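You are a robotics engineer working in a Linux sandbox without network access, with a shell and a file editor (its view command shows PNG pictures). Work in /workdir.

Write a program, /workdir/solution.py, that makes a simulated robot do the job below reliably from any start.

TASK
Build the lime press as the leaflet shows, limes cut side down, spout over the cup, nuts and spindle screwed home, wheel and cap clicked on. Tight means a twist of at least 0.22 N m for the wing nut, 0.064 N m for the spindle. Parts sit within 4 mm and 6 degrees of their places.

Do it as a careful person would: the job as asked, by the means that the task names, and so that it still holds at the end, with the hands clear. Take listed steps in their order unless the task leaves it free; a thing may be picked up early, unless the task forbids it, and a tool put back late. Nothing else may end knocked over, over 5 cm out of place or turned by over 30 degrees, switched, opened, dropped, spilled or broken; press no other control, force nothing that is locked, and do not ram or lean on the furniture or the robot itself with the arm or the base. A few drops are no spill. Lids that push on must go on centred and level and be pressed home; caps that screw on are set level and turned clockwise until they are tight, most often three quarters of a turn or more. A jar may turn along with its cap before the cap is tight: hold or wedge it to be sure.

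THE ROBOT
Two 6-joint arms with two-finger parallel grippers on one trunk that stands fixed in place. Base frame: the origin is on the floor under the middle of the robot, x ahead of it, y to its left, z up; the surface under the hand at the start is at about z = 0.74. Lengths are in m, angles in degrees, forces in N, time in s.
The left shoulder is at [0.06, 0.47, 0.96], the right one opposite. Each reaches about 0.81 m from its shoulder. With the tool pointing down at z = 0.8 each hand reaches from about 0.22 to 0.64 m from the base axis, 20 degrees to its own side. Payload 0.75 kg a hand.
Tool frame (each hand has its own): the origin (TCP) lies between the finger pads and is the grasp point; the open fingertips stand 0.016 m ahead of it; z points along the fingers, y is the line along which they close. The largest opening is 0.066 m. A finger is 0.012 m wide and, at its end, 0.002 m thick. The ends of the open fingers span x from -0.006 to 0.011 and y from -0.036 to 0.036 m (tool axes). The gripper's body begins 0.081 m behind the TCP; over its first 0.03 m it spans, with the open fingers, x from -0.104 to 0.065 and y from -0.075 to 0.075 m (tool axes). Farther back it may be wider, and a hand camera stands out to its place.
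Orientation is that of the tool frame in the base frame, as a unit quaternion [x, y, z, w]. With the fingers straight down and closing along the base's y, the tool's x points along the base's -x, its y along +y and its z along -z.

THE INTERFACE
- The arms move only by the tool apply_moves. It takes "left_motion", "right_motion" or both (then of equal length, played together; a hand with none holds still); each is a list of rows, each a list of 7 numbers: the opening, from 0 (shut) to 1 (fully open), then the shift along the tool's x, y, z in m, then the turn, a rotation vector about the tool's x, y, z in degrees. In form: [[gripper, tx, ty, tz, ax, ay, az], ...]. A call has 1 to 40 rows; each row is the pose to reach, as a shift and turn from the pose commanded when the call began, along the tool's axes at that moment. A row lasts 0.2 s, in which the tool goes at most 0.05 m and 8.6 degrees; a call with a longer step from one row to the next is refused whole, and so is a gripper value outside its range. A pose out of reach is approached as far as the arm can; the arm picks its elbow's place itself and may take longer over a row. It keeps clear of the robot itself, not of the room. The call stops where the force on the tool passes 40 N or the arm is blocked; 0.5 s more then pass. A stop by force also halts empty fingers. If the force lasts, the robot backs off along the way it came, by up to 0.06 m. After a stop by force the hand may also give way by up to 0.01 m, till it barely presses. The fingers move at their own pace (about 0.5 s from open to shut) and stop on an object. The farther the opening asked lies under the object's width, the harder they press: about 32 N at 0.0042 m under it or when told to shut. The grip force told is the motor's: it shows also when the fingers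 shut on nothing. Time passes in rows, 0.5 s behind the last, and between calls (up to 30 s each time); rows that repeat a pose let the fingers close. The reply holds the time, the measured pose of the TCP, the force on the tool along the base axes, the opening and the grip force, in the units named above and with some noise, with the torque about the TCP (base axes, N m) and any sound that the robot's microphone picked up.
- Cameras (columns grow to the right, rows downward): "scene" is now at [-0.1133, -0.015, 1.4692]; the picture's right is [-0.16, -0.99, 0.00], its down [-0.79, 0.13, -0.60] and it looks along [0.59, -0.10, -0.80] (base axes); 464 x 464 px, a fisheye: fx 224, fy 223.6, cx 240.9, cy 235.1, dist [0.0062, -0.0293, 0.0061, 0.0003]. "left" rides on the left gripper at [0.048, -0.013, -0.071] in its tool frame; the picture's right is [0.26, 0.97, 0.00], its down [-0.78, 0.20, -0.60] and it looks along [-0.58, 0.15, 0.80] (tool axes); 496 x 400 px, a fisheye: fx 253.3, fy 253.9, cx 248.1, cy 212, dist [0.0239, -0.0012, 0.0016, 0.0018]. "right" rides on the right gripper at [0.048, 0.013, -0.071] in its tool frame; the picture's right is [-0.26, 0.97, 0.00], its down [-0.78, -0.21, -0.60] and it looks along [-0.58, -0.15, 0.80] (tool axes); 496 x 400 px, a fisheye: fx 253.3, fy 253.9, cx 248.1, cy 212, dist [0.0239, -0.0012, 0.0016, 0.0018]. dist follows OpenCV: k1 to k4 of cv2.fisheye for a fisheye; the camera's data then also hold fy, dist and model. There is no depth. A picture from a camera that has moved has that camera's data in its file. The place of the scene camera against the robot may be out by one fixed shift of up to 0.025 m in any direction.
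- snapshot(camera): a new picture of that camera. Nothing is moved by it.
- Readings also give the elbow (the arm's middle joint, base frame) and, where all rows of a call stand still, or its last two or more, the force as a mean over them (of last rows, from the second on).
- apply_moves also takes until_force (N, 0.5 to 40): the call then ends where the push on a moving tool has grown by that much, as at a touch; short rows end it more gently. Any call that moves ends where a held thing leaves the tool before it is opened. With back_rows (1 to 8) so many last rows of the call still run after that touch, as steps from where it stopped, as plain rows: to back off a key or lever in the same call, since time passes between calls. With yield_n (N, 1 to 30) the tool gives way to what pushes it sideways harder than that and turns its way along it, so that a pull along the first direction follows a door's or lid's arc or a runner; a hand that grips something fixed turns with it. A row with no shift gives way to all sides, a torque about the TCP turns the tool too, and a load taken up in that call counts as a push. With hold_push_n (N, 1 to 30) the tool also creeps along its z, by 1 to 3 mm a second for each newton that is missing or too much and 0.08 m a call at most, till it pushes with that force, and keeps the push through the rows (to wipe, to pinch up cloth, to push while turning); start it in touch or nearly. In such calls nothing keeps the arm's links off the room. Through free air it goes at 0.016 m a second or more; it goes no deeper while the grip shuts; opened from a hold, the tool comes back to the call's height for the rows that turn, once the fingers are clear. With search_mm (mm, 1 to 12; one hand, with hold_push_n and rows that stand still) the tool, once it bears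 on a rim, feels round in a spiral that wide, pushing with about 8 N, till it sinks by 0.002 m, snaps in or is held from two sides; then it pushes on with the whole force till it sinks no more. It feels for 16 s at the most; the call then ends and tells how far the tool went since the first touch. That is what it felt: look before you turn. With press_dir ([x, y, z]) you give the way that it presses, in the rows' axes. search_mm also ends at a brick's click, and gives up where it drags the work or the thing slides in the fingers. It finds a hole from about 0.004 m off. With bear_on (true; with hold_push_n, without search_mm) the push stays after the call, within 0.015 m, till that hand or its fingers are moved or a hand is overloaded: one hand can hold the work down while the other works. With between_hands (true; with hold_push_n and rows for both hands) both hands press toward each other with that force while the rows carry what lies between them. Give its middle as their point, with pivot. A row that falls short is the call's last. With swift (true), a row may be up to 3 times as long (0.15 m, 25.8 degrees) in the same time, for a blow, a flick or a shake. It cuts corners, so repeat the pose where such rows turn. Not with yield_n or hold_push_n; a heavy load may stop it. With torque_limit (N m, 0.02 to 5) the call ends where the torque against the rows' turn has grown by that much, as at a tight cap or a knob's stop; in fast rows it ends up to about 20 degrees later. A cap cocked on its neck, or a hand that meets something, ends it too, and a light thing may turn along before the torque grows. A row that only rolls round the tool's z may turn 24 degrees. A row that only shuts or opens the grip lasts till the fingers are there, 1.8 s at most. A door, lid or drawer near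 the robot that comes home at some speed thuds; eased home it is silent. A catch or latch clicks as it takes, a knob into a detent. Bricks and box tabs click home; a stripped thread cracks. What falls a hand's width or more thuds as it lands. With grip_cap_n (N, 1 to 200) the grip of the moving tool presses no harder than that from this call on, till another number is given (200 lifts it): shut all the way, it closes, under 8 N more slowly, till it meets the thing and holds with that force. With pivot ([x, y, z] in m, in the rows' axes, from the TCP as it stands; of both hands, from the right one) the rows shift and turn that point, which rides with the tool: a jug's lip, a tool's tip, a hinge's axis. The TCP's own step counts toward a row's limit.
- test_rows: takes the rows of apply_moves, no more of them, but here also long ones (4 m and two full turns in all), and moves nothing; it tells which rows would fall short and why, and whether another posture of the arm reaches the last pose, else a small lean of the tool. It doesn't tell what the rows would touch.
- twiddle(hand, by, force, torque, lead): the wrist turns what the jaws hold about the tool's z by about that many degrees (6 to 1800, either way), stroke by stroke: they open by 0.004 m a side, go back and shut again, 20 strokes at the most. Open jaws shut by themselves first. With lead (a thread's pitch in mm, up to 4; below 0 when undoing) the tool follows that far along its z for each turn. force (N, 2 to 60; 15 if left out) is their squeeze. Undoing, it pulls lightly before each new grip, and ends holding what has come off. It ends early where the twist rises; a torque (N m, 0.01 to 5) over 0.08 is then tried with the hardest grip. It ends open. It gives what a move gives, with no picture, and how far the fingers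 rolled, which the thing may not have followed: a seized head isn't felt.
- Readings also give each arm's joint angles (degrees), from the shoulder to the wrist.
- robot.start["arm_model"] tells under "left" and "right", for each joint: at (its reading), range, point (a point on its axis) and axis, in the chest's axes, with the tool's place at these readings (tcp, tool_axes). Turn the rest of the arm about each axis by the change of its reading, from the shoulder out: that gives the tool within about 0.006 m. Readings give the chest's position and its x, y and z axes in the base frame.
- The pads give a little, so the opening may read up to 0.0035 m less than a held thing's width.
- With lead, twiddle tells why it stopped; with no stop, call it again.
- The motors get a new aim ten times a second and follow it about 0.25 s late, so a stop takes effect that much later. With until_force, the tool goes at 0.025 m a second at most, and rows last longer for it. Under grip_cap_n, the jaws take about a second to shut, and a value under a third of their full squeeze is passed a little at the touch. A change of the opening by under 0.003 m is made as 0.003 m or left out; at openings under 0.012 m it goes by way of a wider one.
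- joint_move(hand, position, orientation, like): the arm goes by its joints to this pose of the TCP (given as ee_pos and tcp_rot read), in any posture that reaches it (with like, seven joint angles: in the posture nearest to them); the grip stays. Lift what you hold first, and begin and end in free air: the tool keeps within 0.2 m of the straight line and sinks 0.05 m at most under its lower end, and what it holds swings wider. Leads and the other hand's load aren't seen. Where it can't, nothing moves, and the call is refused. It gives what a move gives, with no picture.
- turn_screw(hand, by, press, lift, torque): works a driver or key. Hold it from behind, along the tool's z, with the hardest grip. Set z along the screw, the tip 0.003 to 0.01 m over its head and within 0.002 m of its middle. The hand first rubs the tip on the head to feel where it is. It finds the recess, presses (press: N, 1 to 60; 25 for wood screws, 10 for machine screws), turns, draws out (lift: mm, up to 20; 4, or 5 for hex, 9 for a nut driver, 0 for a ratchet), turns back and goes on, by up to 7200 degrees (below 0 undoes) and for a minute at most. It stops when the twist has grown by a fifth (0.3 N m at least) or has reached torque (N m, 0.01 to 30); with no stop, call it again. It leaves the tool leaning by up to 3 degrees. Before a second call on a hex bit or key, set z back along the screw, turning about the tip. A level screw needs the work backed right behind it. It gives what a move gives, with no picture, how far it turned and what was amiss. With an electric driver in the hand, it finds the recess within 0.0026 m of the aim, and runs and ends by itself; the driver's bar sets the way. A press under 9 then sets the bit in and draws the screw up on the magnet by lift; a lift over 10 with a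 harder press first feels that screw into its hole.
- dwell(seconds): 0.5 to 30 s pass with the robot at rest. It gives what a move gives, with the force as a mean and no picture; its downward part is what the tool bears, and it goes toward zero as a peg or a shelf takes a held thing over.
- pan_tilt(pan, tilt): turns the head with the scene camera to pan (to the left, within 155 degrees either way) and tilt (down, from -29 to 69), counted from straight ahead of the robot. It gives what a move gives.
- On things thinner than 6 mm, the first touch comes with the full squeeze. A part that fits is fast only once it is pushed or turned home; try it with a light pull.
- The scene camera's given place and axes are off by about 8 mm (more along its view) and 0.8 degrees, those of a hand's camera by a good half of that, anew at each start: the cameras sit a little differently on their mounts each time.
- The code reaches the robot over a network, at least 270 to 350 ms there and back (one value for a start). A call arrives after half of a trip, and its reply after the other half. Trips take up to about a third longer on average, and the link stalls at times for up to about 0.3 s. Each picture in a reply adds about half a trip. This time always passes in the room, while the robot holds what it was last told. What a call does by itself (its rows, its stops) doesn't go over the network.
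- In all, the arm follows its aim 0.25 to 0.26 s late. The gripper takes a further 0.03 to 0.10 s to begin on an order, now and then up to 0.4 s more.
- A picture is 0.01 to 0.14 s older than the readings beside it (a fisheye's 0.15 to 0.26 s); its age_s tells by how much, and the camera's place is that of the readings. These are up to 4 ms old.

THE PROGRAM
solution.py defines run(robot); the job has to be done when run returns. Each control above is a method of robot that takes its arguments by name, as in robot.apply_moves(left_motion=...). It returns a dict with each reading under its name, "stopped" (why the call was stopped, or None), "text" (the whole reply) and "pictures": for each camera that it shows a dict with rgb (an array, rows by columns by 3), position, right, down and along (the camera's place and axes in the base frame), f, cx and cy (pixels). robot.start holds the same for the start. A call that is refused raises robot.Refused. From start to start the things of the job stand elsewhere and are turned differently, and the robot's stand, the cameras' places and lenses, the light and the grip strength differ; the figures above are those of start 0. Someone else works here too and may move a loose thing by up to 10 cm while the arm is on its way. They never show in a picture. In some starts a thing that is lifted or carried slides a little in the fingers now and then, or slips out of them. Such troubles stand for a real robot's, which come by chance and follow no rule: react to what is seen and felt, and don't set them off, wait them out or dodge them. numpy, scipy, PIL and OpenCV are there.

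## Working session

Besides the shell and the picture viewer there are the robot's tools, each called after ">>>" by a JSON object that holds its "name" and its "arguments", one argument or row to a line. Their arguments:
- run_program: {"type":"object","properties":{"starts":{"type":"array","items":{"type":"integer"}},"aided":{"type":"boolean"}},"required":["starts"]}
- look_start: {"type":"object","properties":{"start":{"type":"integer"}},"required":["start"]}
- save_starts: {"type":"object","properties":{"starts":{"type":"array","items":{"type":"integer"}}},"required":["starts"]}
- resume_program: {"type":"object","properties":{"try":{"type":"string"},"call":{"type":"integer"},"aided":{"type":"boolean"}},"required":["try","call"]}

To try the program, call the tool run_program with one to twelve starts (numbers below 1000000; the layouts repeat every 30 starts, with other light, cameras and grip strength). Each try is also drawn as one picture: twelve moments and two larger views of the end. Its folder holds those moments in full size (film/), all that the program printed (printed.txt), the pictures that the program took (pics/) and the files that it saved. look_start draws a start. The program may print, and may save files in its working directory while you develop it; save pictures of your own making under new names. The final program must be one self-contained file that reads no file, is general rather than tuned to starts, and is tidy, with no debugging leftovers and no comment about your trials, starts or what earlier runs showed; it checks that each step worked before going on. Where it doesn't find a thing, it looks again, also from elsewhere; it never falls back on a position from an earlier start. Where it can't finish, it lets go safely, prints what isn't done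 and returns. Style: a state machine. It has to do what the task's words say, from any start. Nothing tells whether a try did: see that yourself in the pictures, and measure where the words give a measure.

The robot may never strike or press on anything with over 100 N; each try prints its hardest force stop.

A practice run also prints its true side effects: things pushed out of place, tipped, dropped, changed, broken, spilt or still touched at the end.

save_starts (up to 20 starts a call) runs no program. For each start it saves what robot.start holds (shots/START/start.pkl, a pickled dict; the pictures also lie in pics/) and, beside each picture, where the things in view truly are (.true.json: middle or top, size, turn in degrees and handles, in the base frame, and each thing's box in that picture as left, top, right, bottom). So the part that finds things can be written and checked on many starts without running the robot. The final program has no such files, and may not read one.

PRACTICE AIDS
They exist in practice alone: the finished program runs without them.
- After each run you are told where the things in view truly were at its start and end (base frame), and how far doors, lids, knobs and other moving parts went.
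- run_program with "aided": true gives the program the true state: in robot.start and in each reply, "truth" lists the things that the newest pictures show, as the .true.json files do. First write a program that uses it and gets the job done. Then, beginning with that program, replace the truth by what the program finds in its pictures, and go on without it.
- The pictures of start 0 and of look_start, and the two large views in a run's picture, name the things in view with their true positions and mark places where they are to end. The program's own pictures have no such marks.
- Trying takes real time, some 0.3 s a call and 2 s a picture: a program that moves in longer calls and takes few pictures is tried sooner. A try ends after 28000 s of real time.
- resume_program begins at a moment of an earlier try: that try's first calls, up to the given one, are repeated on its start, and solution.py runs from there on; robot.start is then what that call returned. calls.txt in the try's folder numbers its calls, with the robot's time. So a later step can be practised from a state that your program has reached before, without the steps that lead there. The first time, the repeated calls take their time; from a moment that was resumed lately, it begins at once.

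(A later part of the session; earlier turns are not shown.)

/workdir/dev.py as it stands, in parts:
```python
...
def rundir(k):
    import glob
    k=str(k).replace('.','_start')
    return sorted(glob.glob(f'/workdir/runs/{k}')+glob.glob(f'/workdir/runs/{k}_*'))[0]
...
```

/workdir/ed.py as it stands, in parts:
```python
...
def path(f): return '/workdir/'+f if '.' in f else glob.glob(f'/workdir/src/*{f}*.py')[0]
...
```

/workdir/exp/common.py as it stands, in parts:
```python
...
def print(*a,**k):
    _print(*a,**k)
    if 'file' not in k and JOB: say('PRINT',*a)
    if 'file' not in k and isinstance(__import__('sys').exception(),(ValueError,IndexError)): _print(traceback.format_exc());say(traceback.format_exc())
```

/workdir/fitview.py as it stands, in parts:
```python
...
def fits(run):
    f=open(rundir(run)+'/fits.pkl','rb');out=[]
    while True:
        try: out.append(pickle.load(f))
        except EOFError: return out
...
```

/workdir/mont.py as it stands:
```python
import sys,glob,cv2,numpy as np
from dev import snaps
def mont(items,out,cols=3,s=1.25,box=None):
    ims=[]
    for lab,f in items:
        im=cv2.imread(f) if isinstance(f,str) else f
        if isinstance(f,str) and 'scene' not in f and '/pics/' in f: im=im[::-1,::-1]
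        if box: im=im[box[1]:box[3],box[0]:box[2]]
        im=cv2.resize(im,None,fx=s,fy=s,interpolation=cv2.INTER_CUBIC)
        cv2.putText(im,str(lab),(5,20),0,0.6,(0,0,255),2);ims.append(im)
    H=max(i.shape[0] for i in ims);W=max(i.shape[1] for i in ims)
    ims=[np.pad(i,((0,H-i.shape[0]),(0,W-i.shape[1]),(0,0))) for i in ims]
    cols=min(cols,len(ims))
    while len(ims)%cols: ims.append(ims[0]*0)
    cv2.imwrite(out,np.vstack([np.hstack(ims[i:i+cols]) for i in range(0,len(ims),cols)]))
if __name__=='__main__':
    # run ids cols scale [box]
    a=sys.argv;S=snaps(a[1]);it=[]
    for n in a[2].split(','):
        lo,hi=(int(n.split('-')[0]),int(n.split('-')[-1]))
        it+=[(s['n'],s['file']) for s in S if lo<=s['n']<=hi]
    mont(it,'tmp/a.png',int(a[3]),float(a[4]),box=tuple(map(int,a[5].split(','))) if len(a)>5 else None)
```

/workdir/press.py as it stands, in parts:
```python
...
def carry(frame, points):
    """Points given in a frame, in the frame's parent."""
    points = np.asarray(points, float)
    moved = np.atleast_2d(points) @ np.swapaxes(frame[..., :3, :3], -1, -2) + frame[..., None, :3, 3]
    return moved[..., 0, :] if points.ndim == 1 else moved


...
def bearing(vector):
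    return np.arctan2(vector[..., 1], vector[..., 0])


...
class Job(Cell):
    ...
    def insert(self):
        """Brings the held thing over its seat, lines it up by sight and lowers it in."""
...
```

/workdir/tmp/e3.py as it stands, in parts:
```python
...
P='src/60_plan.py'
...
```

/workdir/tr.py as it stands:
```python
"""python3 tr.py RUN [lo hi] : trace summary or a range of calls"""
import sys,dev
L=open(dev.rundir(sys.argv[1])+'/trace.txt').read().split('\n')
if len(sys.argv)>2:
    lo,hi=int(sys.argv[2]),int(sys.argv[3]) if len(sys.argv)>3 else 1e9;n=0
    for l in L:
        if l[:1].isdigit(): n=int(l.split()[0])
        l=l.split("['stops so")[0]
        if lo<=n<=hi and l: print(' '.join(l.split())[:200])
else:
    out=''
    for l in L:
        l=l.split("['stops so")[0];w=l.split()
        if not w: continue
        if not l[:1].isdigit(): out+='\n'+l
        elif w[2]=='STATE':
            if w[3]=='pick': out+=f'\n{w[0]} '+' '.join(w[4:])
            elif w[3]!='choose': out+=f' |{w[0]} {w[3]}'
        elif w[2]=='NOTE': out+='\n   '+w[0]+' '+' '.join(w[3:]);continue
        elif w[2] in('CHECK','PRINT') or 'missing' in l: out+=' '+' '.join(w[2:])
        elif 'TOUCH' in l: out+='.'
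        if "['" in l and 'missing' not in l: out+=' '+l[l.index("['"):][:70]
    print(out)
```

```bash
cd /workdir; cat > /tmp/t14.py <<'E'
import sys; sys.path.insert(0,'/workdir')
import numpy as np, press as P, fitview as fv, off, re, glob, os
np.set_printoptions(precision=1,suppress=True)
for run in sys.argv[1:]:
    d=fv.rundir(run);L=open(d+'/trace.txt').read().split('\n');F=fv.fits(run)
    st={}
    for l in L:
        w=l.split()
        if len(w)>3 and w[2]=='STATE': st[int(w[0])]=' '.join(w[3:6])
    ks=sorted(st)
    print('==',run)
    last=None
    for f in F:
        n=f['views'][-1][0];s=st[max([k for k in ks if k<n] or [ks[0]])]
        if f['name']=='base' and ('washer' in s or 'nut' in s):
            tops=P.carry(f['frame'],np.array([(0,-93.8,195),(0,93.8,195)])*1e-3)
            t=f['views'][-1][2];i=np.linalg.norm(tops-t[:3,3],axis=1).argmin()
            if 'screw' in s and last==(s,i): continue
            last=(s,i)
            print(n,s,len(f['views']),i,tops[i]*1e3,round(f['score'],2),'tilt',np.degrees(f['frame'][:2,2]),'yaw',round(np.degrees(P.bearing(t[:3,0]))))
E
python3 /tmp/t14.py 043.53 043.52 043.45
```

```text
== 043.53
553 insert left washer 1 0 [502.6 273.  934.8] 0.54 tilt [0.1 0.2] yaw 156
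555 insert left washer 2 0 [502.7 273.  934.7] 0.57 tilt [0.1 0.2] yaw 156
570 check left washer 2 0 [503.  272.5 934.7] 0.52 tilt [0.1 0.2] yaw 157
599 insert left washer 1 1 [427.4 100.3 934.9] 0.46 tilt [0.1 0.2] yaw 142
601 insert left washer 2 1 [427.2 100.1 934.8] 0.53 tilt [0.  0.2] yaw 141
615 check left washer 2 1 [427.9  99.4 934.9] 0.5 tilt [0.1 0.1] yaw 142
644 insert left nut 1 0 [503.4 272.2 935.2] 0.48 tilt [ 0. -0.] yaw 66
646 insert left nut 2 0 [503.3 272.2 935.2] 0.51 tilt [ 0.1 -0. ] yaw 66
660 screw left nut 1 0 [502.4 271.8 934.9] 0.45 tilt [0. 0.] yaw -115
716 check left nut 2 0 [502.9 271.8 934.1] 0.53 tilt [-0.1 -0. ] yaw -152
790 insert left nut 1 1 [426.5 104.3 936. ] 0.37 tilt [0.3 0.1] yaw 66
792 insert left nut 2 1 [426.5 104.4 936.1] 0.39 tilt [0.4 0.1] yaw 67
801 screw left nut 1 1 [426.4 104.1 936.1] 0.31 tilt [0.4 0.1] yaw -135
817 insert left nut 1 1 [427.1 102.6 938.1] 0.42 tilt [ 0.5 -0. ] yaw 67
819 insert left nut 2 1 [427.2 102.6 938.2] 0.41 tilt [ 0.5 -0.1] yaw 66
829 screw left nut 1 1 [428.4 102.5 937.9] 0.27 tilt [ 0.4 -0.1] yaw -135
== 043.52
655 insert left washer 1 0 [442.5 277.4 935.6] 0.45 tilt [-0.2  0.1] yaw 151
657 insert left washer 2 0 [442.5 277.6 935.6] 0.47 tilt [-0.2  0. ] yaw 151
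672 check left washer 2 0 [442.2 277.9 935.4] 0.45 tilt [-0.2  0.1] yaw 151
701 insert left washer 1 1 [396.7  95.5 936. ] 0.41 tilt [-0.1  0.2] yaw 137
703 insert left washer 2 1 [396.7  95.5 936.1] 0.47 tilt [-0.1  0.3] yaw 137
709 insert left washer 2 1 [396.8  95.5 936.1] 0.49 tilt [-0.1  0.3] yaw 137
723 check left washer 2 1 [396.9  95.3 935.9] 0.47 tilt [-0.1  0.2] yaw 137
767 insert left nut 1 0 [442.7 278.4 936. ] 0.47 tilt [-0.2  0.1] yaw 76
769 insert left nut 2 0 [442.6 278.4 936.1] 0.51 tilt [-0.2  0.1] yaw 76
778 screw left nut 1 0 [443.5 278.2 936. ] 0.44 tilt [-0.1  0.1] yaw -120
831 check left nut 2 0 [440.8 278.8 935.1] 0.43 tilt [-0.4  0.2] yaw -164
878 insert left nut 1 1 [394.2 101.1 936.6] 0.41 tilt [-0.1  0.4] yaw 76
880 insert left nut 2 1 [394.  101.3 936.8] 0.39 tilt [0.  0.4] yaw 76
887 insert left nut 2 1 [394.1 101.5 936.8] 0.41 tilt [0.  0.4] yaw 76
896 insert left nut 2 1 [394.1 101.5 936.9] 0.41 tilt [0.1 0.4] yaw 76
905 insert left nut 2 1 [394.1 101.5 936.9] 0.42 tilt [0.1 0.4] yaw 76
915 insert left nut 2 1 [394.1 101.4 936.9] 0.41 tilt [0.1 0.4] yaw 76
924 insert left nut 2 1 [394.1 101.4 936.8] 0.41 tilt [0.  0.4] yaw 76
930 insert left nut 2 1 [394.1 101.4 936.8] 0.41 tilt [0.1 0.4] yaw 76
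939 insert left nut 2 1 [394.2 101.4 936.8] 0.42 tilt [0.1 0.4] yaw 76
949 insert left nut 2 1 [394.1 101.5 936.8] 0.42 tilt [0.  0.4] yaw 76
955 insert left nut 2 1 [394.1 101.5 936.8] 0.42 tilt [0.1 0.4] yaw 76
962 insert left nut 2 1 [394.1 101.4 936.9] 0.4 tilt [0.1 0.4] yaw 75
972 insert left nut 2 1 [394.1 101.5 936.8] 0.42 tilt [0.1 0.4] yaw 76
999 insert left nut 1 1 [396.6  97.5 938. ] 0.42 tilt [-0.   0.3] yaw 76
1001 insert left nut 2 1 [396.9  97.2 937.8] 0.45 tilt [-0.1  0.3] yaw 76
1010 screw left nut 1 1 [397.   96.4 937.6] 0.45 tilt [-0.1  0.3] yaw -141
1059 check left nut 2 1 [396.4  95.6 937. ] 0.52 tilt [-0.3  0.3] yaw -142
== 043.45
617 insert left washer 1 0 [295.5 117.4 935.4] 0.4 tilt [ 0.1 -0.3] yaw 127
619 insert left washer 2 0 [295.4 117.1 935.2] 0.41 tilt [ 0.1 -0.3] yaw 127
631 check left washer 2 0 [295.6 116.9 934.9] 0.45 tilt [ 0.1 -0.3] yaw 127
661 insert left washer 1 1 [470.1 186.4 934.7] 0.46 tilt [-0.1 -0.1] yaw 142
663 insert left washer 2 1 [470.  186.3 934.7] 0.49 tilt [-0.1 -0.1] yaw 142
675 check left washer 2 1 [470.3 186.8 934.4] 0.45 tilt [-0.1 -0. ] yaw 142
720 insert left nut 1 0 [295.4 117.4 933.4] 0.48 tilt [-0.1  0. ] yaw -158
722 insert left nut 2 0 [295.3 117.4 933.2] 0.5 tilt [-0.1  0.1] yaw -159
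734 screw left nut 1 0 [295.2 117.7 933.4] 0.45 tilt [-0.1  0.1] yaw -151
782 check left nut 2 0 [295.1 117.3 933.1] 0.46 tilt [-0.1  0. ] yaw 158
812 insert left nut 1 1 [470.8 186.9 933. ] 0.45 tilt [0. 0.] yaw -158
814 insert left nut 2 1 [470.9 186.9 933. ] 0.47 tilt [0. 0.] yaw -159
825 screw left nut 1 1 [470.5 187.2 933.1] 0.41 tilt [0.1 0.1] yaw -128
872 check left nut 2 1 [470.4 188.2 934. ] 0.41 tilt [-0.1  0.1] yaw 138
```

```bash
cd /workdir; python3 tr.py 043.42 1118 1215 | grep -vE " (l|r) [0-9]+ \[" | cut -c1-130; python3 fitview.py 043.42 1136,1152,1156,1168,1200,1206 spindle 0.16
```

```text
1118 2619s/2209 fit spindle [1118] 0.26 [-1.1 1.9 0. ] [1.9 2.4 1.6] 0.1s
1120 2622s/2211 fit spindle [1118, 1120] 0.28 [ 0.2 -0.8 -1.5] [-1.4 2.4 -1. ] 0.1s
1123 2628s/2213 l 3 TOUCH [345.2 -36.4 763.4] err [-1.8 -0.2 -0.6] [-0.2 -0.2 -0.3] F [-3. 9.7 2.8] op42.1
1124 2629s/2214 l open 0.0 -> 26.9 sq33 moved [ 0. -0.2 -0. ]
1125 2631s/2215 STATE insert left spindle seat w28 lean40
1127 2639s/2221 fit HELD spindle [1127] 0.34 [-0.1 0. -0.1] [0.1 0.8 0.1] 0.1s
1127 2639s/2221 fit base [1127] 0.39 [ 1. -0.9 -0. ] [-0.6 0.3 0.9] 0.1s
1127 2639s/2221 fit crossbar [1127] 0.47 [ 1.7 -1.7 1.3] [ 0.2 -0. -0.2] 0.0s
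1129 2642s/2223 fit HELD spindle [1129] 0.41 [-0.3 0. -0.1] [0.3 0.2 0.2] 0.1s
1129 2642s/2223 fit base [1127, 1129] 0.41 [ 0. -0.2 -0.1] [ 0. 0. -0.] 0.1s
1129 2642s/2223 fit crossbar [1127, 1129] 0.53 [ 0. -0.1 -0. ] [ 0.1 -0. -0.1] 0.1s
1132 2648s/2226 l 4 TOUCH [319.8 132.1 972.9] err [-0.4 1.1 1.1] [ 0.1 0.1 -0.1] F [ 1.1 -0.7 1.8] op26.9
1133 2648s/2227 fit HELD spindle [1133] 0.42 [-0.2 0. -0.2] [0.2 0.3 0.2] 0.1s
1134 2650s/2229 l 4 TOUCH [320.9 131.8 969.3] err [-0.2 0.4 -0. ] [-0.1 0. 0.2] F [-0.7 -1.1 3. ] op26.9
1135 2652s/2231 l 2 TOUCH [320.9 131.8 966.8] err [-0.1 0.4 -0.1] [-0. 0.1 0.2] F [-0.8 1.2 0.5] op26.9
1136 2653s/2232 l 2 TOUCH [320.9 131.8 964.3] err [ 0. 0.4 -0.5] [ 0. 0. -0.] F [-0.2 -0.8 0.7] op26.9
1137 2654s/2233 l 2 TOUCH [320.9 131.8 961.8] err [-0.2 -0.4 0.7] [0.1 0.1 0. ] F [-1.5 1.1 1. ] op26.9
1138 2656s/2235 l 2 TOUCH [320.9 131.8 959.3] err [ 0.3 -0.5 -0.5] [ 0.1 0. -0.2] F [-1.5 -2.4 5.4] op26.9
1139 2657s/2237 l 2 TOUCH [320.9 131.8 956.8] err [ 1.8 -0.5 -2.4] [-0.1 0.2 0. ] F [-0.5 -4.7 11. ] op26.9
1139 2657s/2237 STATE regrip left spindle seat w28 lean40
1140 2659s/2239 l open 42.0 -> 41.9 sq0 moved [-0.1 -0.1 -0.1]
1143 2669s/2243 fit spindle [1143] 0.49 [ 0.9 0. -1.1] [ 0.9 -1.2 0. ] 0.1s
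1145 2672s/2245 fit spindle [1143, 1145] 0.43 [0.3 0.2 0.2] [-0.9 1.2 -0. ] 0.2s
1148 2679s/2247 l 3 TOUCH [324.6 138.5 972.4] err [-0. -0. -0.5] [-0.2 0. 0.1] F [ 6.1 -6.8 -0.4] op41.9
1149 2680s/2249 l open 0.0 -> 26.7 sq33 moved [0.1 0.5 0.2]
1149 2680s/2249 STATE screw left spindle seat w28 lean0
1150 2685s/2255 roll 217@14 q6 -77->139 z230.7 Mz0.04 Fz-0.4 op26.7
1151 2688s/2257 roll -280@23 q6 139->-140 z231.2 Mz0.02 Fz-2.4 op41.6
1152 2688s/2258 fit base [1152] 0.23 [ 0.5 -1. -0.2] [ 0.1 0.1 -0. ] 0.1s
1152 2688s/2258 fit spindle [1152] 0.19 [-0.7 0. -0.9] [-0.2 0.1 -0. ] 0.1s
1152 2688s/2258 PRINT screw: the spindle isn't on its thread
1152 2688s/2258 STATE recover left spindle seat w28 lean0
1153 2691s/2259 STATE choose
1153 2691s/2259 STATE search
1157 2702s/2265 STATE locate
1157 2702s/2265 [('rack', np.float64(0.31)), ('pan', np.float64(0.31)), ('washer', np.float64(0.32))] missing []
1157 2702s/2265 STATE choose
1157 2702s/2265 STATE regrip left spindle seat None
1159 2710s/2269 fit spindle [1159] 0.47 [-0.8 0.4 -0.5] [ 0.9 -1.2 0. ] 0.1s
1161 2713s/2271 fit spindle [1159, 1161] 0.40 [ 0. -0. 0.5] [-0.9 1.2 0. ] 0.2s
1164 2720s/2273 l 3 TOUCH [324.6 138.4 969.9] err [0.5 0.4 1.2] [-0.1 0.1 -0.1] F [ 1.3 -1. 2.9] op41.6
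1165 2721s/2274 l open 0.0 -> 26.9 sq33 moved [0. 0.1 0.3]
1165 2721s/2274 STATE screw left spindle seat w28 lean0
1166 2726s/2280 roll 225@14 q6 -86->139 z226.0 Mz0.01 Fz2.1 op26.9
1167 2729s/2283 roll -280@23 q6 139->-140 z224.1 Mz0.01 Fz1.7 op41.9
1168 2729s/2284 fit base [1168] 0.20 [-0.3 -0.1 -0. ] [ 0. 0.1 -0. ] 0.1s
1168 2729s/2284 fit spindle [1168] 0.15 [-0.3 -0.3 0.2] [-0. 0.2 0. ] 0.1s
1168 2729s/2284 PRINT screw: the spindle isn't on its thread
1168 2729s/2284 STATE recover left spindle seat w28 lean0
1169 2732s/2284 STATE choose
1169 2732s/2284 STATE search
1173 2743s/2291 STATE locate
1173 2743s/2291 [('rack', np.float64(0.31)), ('pan', np.float64(0.31)), ('washer', np.float64(0.32))] missing []
1173 2743s/2291 STATE choose
1173 2743s/2291 STATE regrip left spindle seat None
1175 2751s/2294 fit spindle [1175] 0.45 [-0.9 0.9 -0.6] [ 0.9 -1.3 -0. ] 0.1s
1177 2753s/2296 fit spindle [1175, 1177] 0.42 [0.1 0.1 0.3] [-0.9 1.3 -0. ] 0.2s
1180 2760s/2298 l 3 TOUCH [324.4 138.5 967.6] err [ 0.2 1.1 -0.6] [0.3 0.1 0.1] F [ 0.7 -0.7 2.2] op41.9
1181 2762s/2299 l open 0.0 -> 26.7 sq33 moved [-0.4 -0.7 1.1]
1181 2762s/2299 STATE screw left spindle seat w28 lean0
1182 2767s/2307 roll 225@14 q6 -85->139 z224.6 Mz-0.04 Fz2.2 op26.7
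1183 2770s/2308 roll -280@23 q6 139->-140 z222.1 Mz-0.05 Fz0.5 op41.6
1184 2770s/2309 fit base [1184] 0.23 [ 0.4 -0.3 -0.4] [-0. 0. 0.1] 0.1s
1184 2770s/2309 fit spindle [1184] 0.15 [-0.5 0.8 -1.5] [ 0.1 -0.3 -0. ] 0.1s
1184 2770s/2309 PRINT screw: the spindle isn't on its thread
1184 2770s/2309 STATE recover left spindle seat w28 lean0
1185 2773s/2311 STATE choose
1185 2773s/2311 STATE search
1189 2784s/2316 STATE locate
1189 2784s/2317 [('rack', np.float64(0.31)), ('pan', np.float64(0.31)), ('washer', np.float64(0.32)), ('spindle', 0.0)] missing []
1189 2784s/2317 STATE choose
1189 2784s/2317 STATE regrip left spindle seat None
1191 2792s/2320 fit spindle [1191] 0.40 [ 0.5 2.1 -0.3] [ 0. -0.1 -0. ] 0.1s
1193 2794s/2322 fit spindle [1191, 1193] 0.44 [-0.3 0. -0.3] [ 0. -1.3 0. ] 0.2s
1196 2801s/2324 l 3 TOUCH [324.5 138.3 965. ] err [ 0.6 0.8 -1.1] [-0.1 0.1 0. ] F [ 0.9 -0.4 3.1] op41.6
1197 2803s/2326 l open 0.0 -> 26.7 sq33 moved [-0.1 -0.4 0.2]
1197 2803s/2326 STATE screw left spindle seat w28 lean0
1198 2808s/2331 roll 218@14 q6 -78->139 z222.8 Mz0.01 Fz2.2 op26.9
1199 2811s/2333 roll -280@23 q6 139->-140 z220.9 Mz0.00 Fz2.4 op41.9
1200 2811s/2334 fit base [1200] 0.25 [-0.7 0. -0.4] [0. 0.1 0. ] 0.1s
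1200 2811s/2334 fit spindle [1200] 0.17 [ 0.1 -0.8 4. ] [-0.2 -0. -0. ] 0.1s
1200 2811s/2334 PRINT screw: the spindle isn't on its thread
1200 2811s/2334 STATE recover left spindle seat w28 lean0
1201 2814s/2335 STATE choose
1201 2814s/2335 STATE search
1205 2825s/2340 STATE locate
1205 2825s/2341 [('rack', np.float64(0.31)), ('pan', np.float64(0.31)), ('washer', np.float64(0.32)), ('spindle', 0.0)] missing []
1205 2825s/2341 STATE choose
1205 2825s/2341 STATE regrip left spindle seat None
1207 2833s/2345 fit spindle [1207] 0.46 [-0.5 1.6 -1.1] [ 0.7 -1.3 0. ] 0.1s
1209 2836s/2346 fit spindle [1207, 1209] 0.46 [-0.1 0.1 0.1] [-0.4 -0.1 -0. ] 0.2s
1212 2843s/2348 l 3 TOUCH [324.3 138.4 962.7] err [ 0.6 -0.4 0. ] [ 0. -0. 0.1] F [ 0.3 -0.4 3.5] op41.9
1213 2845s/2350 l open 0.0 -> 26.9 sq33 moved [-0.2 0.5 0.7]
1213 2845s/2350 STATE screw left spindle seat w28 lean0
1214 2849s/2358 roll 225@14 q6 -85->139 z218.9 Mz0.10 Fz9.0 op26.9
1215 2853s/2360 roll -280@23 q6 139->-140 z216.8 Mz-0.01 Fz1.5 op41.9
```

View /workdir/tmp/a.png

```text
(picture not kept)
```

```bash
cd /workdir; cat src/15_shapes.py
```

```text
# ---------------------------------------------------------------- shapes

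def lathe(profile, at=(0, 0, 0)):
    """Rings of a turned body; the profile (radius, height in mm) runs out along the foot and then up."""
    radius, height = np.array(profile, float).T
    sides = 24 if radius.max() < 10 else 32 if radius.max() < 30 else 56
    angles = np.arange(sides) * 2 * np.pi / sides
    rings = np.stack(np.broadcast_arrays(radius[:, None] * np.cos(angles), radius[:, None] * np.sin(angles),
                                         height[:, None]), -1)
    return (rings + at) * MM


def tube(inner, outer, low, high, at=(0, 0, 0)):
    return lathe([(inner, low), (outer, low), (outer, high), (inner, high), (inner, low)], at)


def open_tube(inner, outer, low, high, gap):
    """A tube with a gap of twice this many degrees, which faces along x."""
    section = np.array([(inner, 0, low), (inner, 0, high), (outer, 0, high), (outer, 0, low)], float)
    rings = section @ turn(Z, -np.linspace(gap, 360 - gap, 54) * DEG)
    return np.concatenate([[0 * section + rings[0].mean(0)], rings, [0 * section + rings[-1].mean(0)]]) * MM


def slab(outline, low, high, axes=np.eye(3)):
    """Rings of a convex outline (mm, anticlockwise) drawn out from low to high."""
    outline = np.array(outline, float)
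    middle = np.tile(outline.mean(0), (len(outline), 1))
    rings = [np.column_stack([ring, np.full(len(ring), z)])
             for ring, z in ((middle, low), (outline, low), (outline, high), (middle, high))]
    return np.array(rings) @ axes.T * MM


def block(xs, ys, zs):
    return slab([(xs[0], ys[0]), (xs[1], ys[0]), (xs[1], ys[1]), (xs[0], ys[1])], *zs)


def rounded(corners, radius):
    """An anticlockwise convex outline with its corners rounded."""
    corners, outline = np.array(corners, float), []
    for before, corner, after in zip(np.roll(corners, 1, 0), corners, np.roll(corners, -1, 0)):
        first = bearing(corner - before) - np.pi / 2
        sweep = wrap(bearing(after - corner) - bearing(corner - before))
        spokes = np.array([(np.cos(a), np.sin(a)) for a in first + np.linspace(0, sweep, 7)])
        outline += list(corner + radius * (spokes - spokes[3] / np.cos(sweep / 2)))
    return outline


class Shape:
    """A solid made of lofts: triangles that block the sight, edges to match and points to keep clear of."""

    def __init__(self, *lofts, spacing=1.5 * MM):
        triangles, edges = [], []
        for rings in lofts:
            onward = np.roll(rings, -1, 1)
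            normal = unit(np.cross(onward[1:] - rings[:-1], rings[1:] - onward[:-1]))
            triangles += [np.stack([rings[:-1], onward[:-1], onward[1:]], -2),
                          np.stack([rings[:-1], onward[1:], rings[1:]], -2)]
            below = normal[-1:] if np.allclose(rings[0], rings[-1]) else normal[:1]
            edges += [np.stack([rings[:-1], onward[:-1], np.concatenate([below, normal[:-1]]), normal], -2),
                      np.stack([rings[:-1], rings[1:], np.roll(normal, 1, 1), normal], -2)]
        triangles = np.concatenate([t.reshape(-1, 3, 3) for t in triangles])
        area = length(np.cross(triangles[:, 1] - triangles[:, 0], triangles[:, 2] - triangles[:, 0]))
        self.triangles = triangles[area > 1e-10]
        self.corners = np.unique(self.triangles.reshape(-1, 3).round(5), axis=0)
        self.middle = (self.corners.min(0) + self.corners.max(0)) / 2 * Z
        self.radius = length(self.corners - self.middle).max()
        self.sample_edges(np.concatenate([e.reshape(-1, 4, 3) for e in edges]), spacing)
        self.spacing = max(2 * spacing, 3 * MM)
        self.sample_surface(self.spacing)

    def sample_edges(self, edges, spacing):
        edges = edges[(length(edges[:, 1] - edges[:, 0]) > 1e-5) & ((edges[:, 2] * edges[:, 3]).sum(1) < 0.9999)]
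        span = length(edges[:, 1] - edges[:, 0])
        counts = np.ceil(span / spacing).astype(int)
        share = np.concatenate([(np.arange(count) + 0.5) / count for count in counts])[:, None]
        start, end, self.left_normal, self.right_normal = np.repeat(edges, counts, 0).transpose(1, 0, 2)
        self.edge_points = start + share * (end - start)
        self.edge_steps = (end - start) / np.repeat(counts, counts)[:, None]
        self.crease = (self.left_normal * self.right_normal).sum(1) < np.cos(35 * DEG)

    def sample_surface(self, spacing):
        a, b, c = self.triangles.transpose(1, 0, 2)
        normal = np.cross(b - a, c - a)
        area = length(normal) / 2
        count = int(6 * area.sum() / spacing ** 2) + 50
        random = np.random.default_rng(0)
        chosen = random.choice(len(area), count, p=area / area.sum())
        points = np.einsum("nk,nkj->nj", random.dirichlet(np.ones(3), count), self.triangles[chosen])
        kept = np.unique(np.floor(points / spacing).astype(int), axis=0, return_index=True)[1]
        self.points, self.normals = points[kept], unit(normal[chosen][kept])

    def outline(self, eye):
        """Points and steps along the creases and limbs that face an eye given in the shape's frame."""
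        sight = eye - self.edge_points
        left, right = (sight * self.left_normal).sum(1) > 0, (sight * self.right_normal).sum(1) > 0
        shown = (left != right) | (self.crease & left)
        return self.edge_points[shown], self.edge_steps[shown]

    def hides(self, eye, points, slack=1.0 * MM):
        """Which points lie behind the shape as seen from the eye, all in the shape's frame."""
        rays, toward = points - eye, self.middle - eye
        hidden = np.zeros(len(points), bool)
        near = length(np.cross(unit(rays), toward)) < self.radius
        near &= length(rays) > length(toward) - self.radius
        if near.any():
            corners = self.triangles - eye
            planes = np.cross(corners, np.roll(corners, -1, 1))
            volume = (planes[:, 0] * corners[:, 2]).sum(1)
            planes = (planes[volume < -1e-14] / volume[volume < -1e-14, None, None]).astype(np.float32)
            u, v, w = (rays[near].astype(np.float32) @ planes[:, k].T for k in range(3))
            ahead = u + v + w > 1 + slack / length(rays[near])[:, None]
            hidden[near] = ((np.minimum(np.minimum(u, v), w) >= 0) & ahead).any(1)
        return hidden
```

```bash
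cd /workdir; python3 tr.py 043.54 691 840 | grep -vE " (l|r) [0-9]+ \[.*op6[56]" | cut -c1-150 | head -70; python3 mont.py 043.54 694,696,705-716 4 0.9
```

```text
691 1646s/1502 fit base [689, 691] 0.49 [-0.5 -0.3 -0. ] [-0. 0. 0.1] 0.2s
691 1646s/1502 fit washer [689, 691] 0.57 [ 0.5 -0.5 0.4] [0.3 0.9 0. ] 0.1s
691 1646s/1502 CHECK washer [-0.5 -0.5 -0.4] [-0.3 0.9 0. ] True
691 1646s/1502 STATE choose
691 1646s/1503 STATE pick right washer stage w21 lean0
694 1658s/1508 fit washer [694] 0.60 [-0.8 -0.2 -0. ] [-0. 0. -0.] 0.1s
695 1660s/1509 r 4 [ 496.7 -366.7 784.4] err [ 0.2 -1.9 0.1] [-0.2 -0.1 0. ] F [1. 0.2 3.4] op35.6
696 1660s/1510 fit washer [694, 696] 0.53 [ 0.1 0.3 -0.6] [-0. 0. 0.] 0.1s
697 1662s/1510 r 1 [ 496.5 -366.4 781. ] err [ 1.1 -0.2 -0.4] [-0. 0.2 0.1] F [-7.5 -2.7 3.1] op35.6
698 1664s/1511 r 2 [ 496.5 -366.4 776. ] err [ 0.4 -0.2 0.8] [-0. 0.3 0. ] F [-7.6 -1.6 2.3] op35.6
699 1666s/1512 r 2 TOUCH [ 496.5 -366.4 772. ] err [ 0. -0.8 -0.3] [ 0.1 -0.2 0.1] F [ 1.9 -0.4 2.9] op35.6
700 1668s/1513 r open 0.0 -> 18.5 sq33 moved [ 0.3 -0.1 0.5]
701 1670s/1514 r 4 [ 496.4 -367.3 796.8] err [0.7 0.3 2. ] [-0.1 -0.1 -0.1] F [ 1. 0.4 -4.8] op18.5
701 1670s/1514 STATE put_down right washer stage w21 lean0
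702 1673s/1516 r 26 [311.8 -5. 781.3] err [ 192.7 -226.7 -94.6] [ 0.2 -0.2 42. ] F [-1. 0.2 -1.1] op0.0 stopped in row 10 (right hand): the held thing
702 1673s/1516 PRINT put_down: the washer has slipped out of the fingers
702 1673s/1517 STATE recover right washer stage w21 lean0
703 1675s/1517 r open 7.0 -> 6.0 sq0 moved [0. 0. 0.]
704 1676s/1518 r 4 [ 480.5 -250.1 905.6] err [1.4 0. 3.9] [ 0. 0.4 -0.2] F [ 1. 1.1 -4.6] op6.0
704 1676s/1518 STATE choose
704 1676s/1518 STATE search
709 1686s/1523 STATE locate
709 1686s/1524 [('pan', np.float64(0.33))] missing ['washer']
709 1686s/1524 STATE choose
709 1686s/1524 STATE search
717 1709s/1535 STATE locate
717 1709s/1536 [('pan', np.float64(0.33))] missing ['washer']
717 1709s/1536 STATE choose
717 1709s/1536 STATE search
746 1809s/1584 STATE locate
746 1809s/1586 [('pan', np.float64(0.33))] missing ['washer']
746 1809s/1586 STATE choose
746 1809s/1586 STATE search
776 1915s/1633 STATE locate
776 1915s/1637 [('pan', np.float64(0.33))] missing ['washer']
776 1915s/1637 STATE choose
776 1915s/1637 STATE search
806 2022s/1690 STATE locate
806 2022s/1692 [('pan', np.float64(0.33))] missing ['washer']
806 2022s/1692 STATE choose
806 2022s/1692 STATE search
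836 2129s/1741 STATE locate
836 2129s/1744 [('pan', np.float64(0.33))] missing ['washer']
836 2129s/1744 STATE choose
836 2129s/1744 STATE finish
837 2137s/1746 STATE report
837 2137s/1746 PRINT not done: washer, nut, nut, spindle, wheel, cap the plate may not be quite home
837 2137s/1746 PRINT clock 2136.9 calls 837 cpu 229 real 1746 MB 350
```

View /workdir/tmp/a.png

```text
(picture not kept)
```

```bash
cd /workdir; cat src/50_find.py
```

```text
# ---------------------------------------------------------------- finding things

CELL = 1.5 * MM
WORK_AREA = np.array([[0.13, -0.68], [0.85, 0.76]])
SURE, DOUBTFUL = 0.28, 0.2
SEARCH_ORDER = [("base",), ("leaflet", "rack", "board"),
                ("pan", "ring", "plate", "sieve", "crossbar", "lime", "wheel", "strainer", "cup", "cap", "sleeve"),
                ("washer", "spindle", "nut")]


def free_sight(view, tall):
    """From 0 to 1, how far each pixel is from the fingers and from the given tall things."""
    mask = view.clear_mask.copy()
    for thing in tall:
        cover = np.zeros_like(mask)
        columns, rows = np.clip(view.pixels(thing.points), 0, np.array(mask.shape[::-1]) - 1).astype(int).T
        cover[rows, columns] = 1
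        cover = cv2.dilate(cover, np.ones((9, 9), np.uint8))
        mask[cv2.erode(cover, np.ones((5, 5), np.uint8)) > 0] = 0
    return np.minimum(cv2.distanceTransform(mask, cv2.DIST_L2, 3) / 10, 1) ** 2 + 1e-5 * view.clear_mask


class Chart:
    """The table as seen from above, put together from views, sharp at one height."""

    def __init__(self, views, area, tall, level):
        self.low, self.level = area[0], level
        xs, ys = (np.arange(low, high, CELL) for low, high in area.T)
        grid = np.stack(np.broadcast_arrays(xs[:, None], ys, TABLE + level), -1)
        coarse = cv2.resize(grid, None, fx=0.25, fy=0.25)
        total, most = np.full((*grid.shape[:2], 4), 1e-20, np.float32), 0
        for view in views:
            sight = view.eye - coarse
            weight = unit(sight)[..., 2] ** 10 / (length(sight) / 0.3) ** 6
            fine = cv2.resize(np.dstack([view.pixels(coarse), weight]).astype(np.float32), grid.shape[1::-1])
            most = most + fine[..., 2] * view.sample(view.clear_mask * 255, fine[..., :2])
            weight = fine[..., 2] * view.sample(free_sight(view, tall).astype(np.float32), fine[..., :2])
            total += view.sample(cv2.cvtColor(view.rgb, cv2.COLOR_RGB2RGBA), fine[..., :2]) * weight[..., None]
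        image = total[..., :3] / total[..., 3:] * 255
        self.tints, self.green = tints(image, 61), image[..., 1].astype(np.uint8)
        xx, xy, yy = cv2.split(edge_tensor(image))
        strength = np.hypot(xx - yy, 2 * xy) ** 0.5 + 1e-9
        self.edges = np.dstack([yy - xx, 2 * xy]) / (strength * (strength + 0.03))[..., None]
        blind = cv2.dilate((total[..., 3] < 1e-3 * most).astype(np.uint8), np.ones((3, 3), np.uint8)) > 0
        self.edges[blind] = 0
        clutter = cv2.GaussianBlur(length(self.edges), (0, 0), 3) - length(cv2.GaussianBlur(self.edges, (0, 0), 3))
        self.tints["steel"] = (0.3 * self.tints["steel"] * ~blind + 100 * above(clutter, 0.22, 0.3)).astype(np.uint8)

    def stencil(self, kind, axes, cell):
        """What edges and colour to expect of a thing with these axes, around its middle."""
        frame = kind.resting(axes, np.zeros(2), 0)
        eye = carry(inverse(frame), 20 * Z)
        points, steps = kind.outline(eye)
        heights = np.abs(carry(frame, points)[:, 2] - self.level)
        kept = heights < heights.min() + 12 * MM
        kept[kept] = ~kind.hides(eye, points[kept])
        points, steps = carry(frame, points[kept]), steps[kept] @ axes.T
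        body = carry(frame, kind.points)
        half = int(np.abs(body[:, :2]).max() / cell) + 5
        stencil = np.zeros((2 * half + 1, 2 * half + 1, 3), np.float32)
        doubled, share = 2 * bearing(steps), length(steps[:, :2]) / length(steps[:, :2]).sum()
        np.add.at(stencil, tuple(np.round(points[:, :2] / cell).astype(int).T + half),
                  np.column_stack([-np.cos(doubled), -np.sin(doubled), 0 * share]) * share[:, None])
        inside = np.zeros(stencil.shape[:2], np.uint8)
        inside[tuple(np.round(body[:, :2] / cell).astype(int).T + half)] = 1
        inside = cv2.morphologyEx(inside, cv2.MORPH_CLOSE, np.ones((3, 3), np.uint8))
        border = cv2.dilate(inside, np.ones((7, 7), np.uint8)) - inside
        stencil[..., 2] = 0.5 * (inside / inside.sum() - 0.8 * border / border.sum())
        return stencil

    def guesses(self, kind, rest):
        """Frames where the chart looks like a thing lying in one way, with their scores, the best first."""
        shrink = 3 if kind.radius > 0.12 else 2 if kind.radius > 0.04 else 1
        cell = CELL * shrink
        layers = np.dstack([self.edges, self.tints[kind.colour] / np.float32(100)])
        layers = cv2.GaussianBlur(layers, (0, 0), 0.8 * shrink)[::shrink, ::shrink].copy()
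        sweep = kind.sweep if rest[2, 2] > 0.99 else 2 * np.pi
        yaws = np.linspace(-sweep / 2, sweep / 2, int(sweep * kind.radius / cell / 3) + 1, endpoint=False)
        best, best_yaw = np.full(layers.shape[:2], -1, np.float32), np.zeros(layers.shape[:2])
        for yaw in yaws:
            stencil = self.stencil(kind, turn(Z, yaw) @ rest, cell)
            padded = cv2.copyMakeBorder(layers, *[len(stencil) // 2] * 4, cv2.BORDER_CONSTANT)
            score = cv2.matchTemplate(padded, stencil, cv2.TM_CCORR)
            best_yaw[score > best] = yaw
            best = np.maximum(best, score)
        peaks = np.argwhere((best == cv2.dilate(best, np.ones((11, 11), np.uint8))) & (best > 0.08))
        return [(best[i, j], kind.resting(turn(Z, best_yaw[i, j]) @ rest, self.low + np.array([i, j]) * cell))
                for i, j in peaks]


def best_views(views, thing, others, count=4):
    """The views that show a thing best: near, and with little of it hidden."""
    points = thing.points[::len(thing.kind.points) // 40 + 1]
    worth = np.array([view.shows(view.pixels(points)).mean() / length(view.eye - thing.middle) ** 2 for view in views])
    for index in np.argsort(-worth)[:2 * count]:
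        worth[index] *= 1 - hidden_by(others, views[index].eye, points).mean()
        worth[index] *= 1e3
    return [views[index] for index in np.argsort(-worth)[:count] if worth[index] > 0.1 * worth.max()]


def colour_agreement(thing, views, others):
    """The share of a thing's visible surface that has its colour."""
    stride = len(thing.kind.points) // 150 + 1
    points, normals = thing.points[::stride], thing.kind.normals[::stride] @ thing.frame[:3, :3].T
    found = [0.0]
    for view in views:
        seen = points[((unit(view.eye - points) * normals).sum(1) > 0.3) & view.shows(view.pixels(points))]
        seen = seen[~hidden_by([thing, *others], view.eye, seen)]
        if len(seen):
            found += list(view.sample(view.tints[thing.kind.colour], view.pixels(seen)[None])[0])
    return np.mean(found) / 100


def overlaps(thing, other):
    """Whether a thing's middle lies where another thing is."""
    if other.name in ("rack", "board") and thing.kind.small:
        return False
    if thing.name == "leaflet":
        return thing.middle[0] < other.middle[0] and other.name == "base"
    gap = length((other.points - thing.middle)[:, :2]).min()
    half_width = np.ptp(other.kind.corners, axis=0)[:2].min() / 2
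    return gap < 6 * MM or length(thing.middle[:2] - other.middle[:2]) < min(0.8 * half_width, 0.05)


def aim_spout(pan, views):
    """Turns a fitted pan about its axis to where the pictures show its spout."""
    spout, frames = Shape(*SPOUT), [pan.frame @ pose(axes=turn(Z, yaw * DEG)) for yaw in range(0, 360, 3)]
    probes = [Probe(spout, frame, views, (), 80) for frame in frames]
    scores = [probe.strength(np.arange(-1.5, 2)).max(1).sum() / (len(probe.slope) + 30) if probe.scans else 0
              for probe in probes]
    pan.frame = frames[np.argmax(scores)]


def judge(thing, views, others, spread=None):
    """Fits a thing to the views that show it best and tells how well its edges and colour agree."""
    near = [other for other in others if other is not thing
            and (other.name == "base" or length(other.middle - thing.middle) < 0.2)]
    good = best_views(views, thing, near)
    if spread is None:
        spread = freedom(6, 8, 14, 14) if thing.kind.small else freedom(8, 2, 1, 4)
    thing.frame, score = fit_pose(thing.kind, thing.frame, good, spread, near)
    return score * min(1.0, (0.3 if thing.kind.small else 0.7) + 4 * colour_agreement(thing, good, near))


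def explore(thing, views, others):
    """Tries a small thing in every way that it may lie at its place, keeps the best and gives its score."""
    near = [other for other in others if other is not thing and length(other.middle - thing.middle) < 0.15]
    good, kind, options = best_views(views, thing, near, 3), thing.kind, []
    for rest in kind.rests:
        sweep = kind.sweep if rest[2, 2] > 0.99 else 2 * np.pi
        for yaw in np.arange(0, sweep + DEG, 20 * DEG):
            frame = kind.resting(turn(Z, yaw) @ rest, thing.middle, support_under(thing, others))
            probe = Probe(kind, frame, good, near, 70)
            if len(probe.slope) > 12:
                step, merit = probe.best_move(freedom(0.45 * kind.radius / MM, 5, 10, 11), 3000)
                options.append((merit, Thing(thing.name, probe.moved(step))))
    rivals = [thing] + [option for _, option in sorted(options, key=lambda pair: -pair[0])[:4]]
    scores = [judge(rival, views, [other for other in others if other is not thing]) for rival in rivals]
    thing.frame = rivals[np.argmax(scores)].frame
    return max(scores)


def sightings(name, count, views, known, chart_at):
    """Fitted things of a kind beside the known ones, with their scores."""
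    kind, found = KINDS[name], []
    for rest in kind.rests:
        levels = [kind.level] if rest[2, 2] > 0.99 else [8 * MM, 18 * MM]
        guesses, tried = [guess for level in levels for guess in chart_at(level).guesses(kind, rest)], []
        for _, frame in sorted(guesses, key=lambda guess: -guess[0]):
            thing = Thing(name, frame)
            if any(length(thing.middle - spot) < 9 * MM for spot in tried) or any(overlaps(thing, o) for o in known):
                continue
            tried.append(thing.middle)
            thing.frame = shifted(frame, Z * (support_under(thing, known) - TABLE))
            thing.score = judge(thing, views, known)
            found.append(thing)
            if len(tried) >= count + (2 if kind.radius > 0.1 else 5):
                break
    found.sort(key=lambda thing: -thing.score)
    if len(kind.rests) > 1:
        for thing in found[:count + 5]:
            sure = [other for other in found if other.score > SURE]
            if len(assign([name] * count, sure, known)) < count and not any(overlaps(thing, other) for other in sure):
                thing.score = explore(thing, views, known)
    return found


def assign(names, seen, known):
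    """Shares the spots where something is seen out among the names, so that the scores add up highest."""
    spots = []
    for thing in sorted(seen, key=lambda thing: -thing.score):
        rivals = [spot[thing.name] for spot in spots if thing.name in spot]
        if thing.score > DOUBTFUL and not any(overlaps(thing, other) for other in known + rivals):
            spot = next((spot for spot in spots if length(thing.middle[:2] - spot["middle"])
                         < 0.6 * min(thing.kind.radius, spot["radius"])), None)
            if spot is None:
                spots.append(spot := {"middle": thing.middle[:2], "radius": thing.kind.radius})
            spot.setdefault(thing.name, thing)
    table = np.array([[spot[name].score if name in spot else 0 for spot in spots] for name in names])
    rows, columns = linear_sum_assignment(table.reshape(len(names), len(spots)), maximize=True)
    return [spots[column][names[row]] for row, column in zip(rows, columns) if table[row, column] > 0]


def find(names, views, known, area):
    """The things, one for each of the names if it is seen, that the views show beside the known ones."""
    found = []
    for group in SEARCH_ORDER:
        there = known + found
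        tall = [thing for thing in there if thing.name not in ("rack", "board")]
        chart_at = lru_cache(3)(partial(Chart, views, area, tall))
        seen = [thing for name in group if name in names
                for thing in sightings(name, names.count(name), views, there, chart_at)]
        for thing in assign([name for name in names if name in group], seen, there):
            if thing.name == "pan":
                aim_spout(thing, best_views(views, thing, there))
                judge(thing, views, there)
            found.append(thing)
    return found


def support_under(thing, known):
    """The height of the table, or of the fixture, under a thing's middle."""
    heights = [TABLE]
    for other in known:
        if other.name in ("rack", "board") and thing.kind.small:
            points = other.points
            heights += list(np.minimum(points[length((points - thing.middle)[:, :2]) < 4 * MM, 2], TABLE + 16 * MM))
    return max(heights)


def table_edge(views):
    """The x of the table's front edge, where the bright wood begins."""
    chart = Chart(views, np.array([[0.1, -0.3], [0.4, 0.4]]), [], 0)
    tone = np.log(chart.green + 20.0)
    bright = np.median(tone[-30:], 0)
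    rise = np.median((tone[8:] - tone[:-8]) * (tone[8:] > bright - 0.3), 1)
    return 0.1 + CELL * (np.convolve(rise, np.ones(5), "same").argmax() + 4)
```

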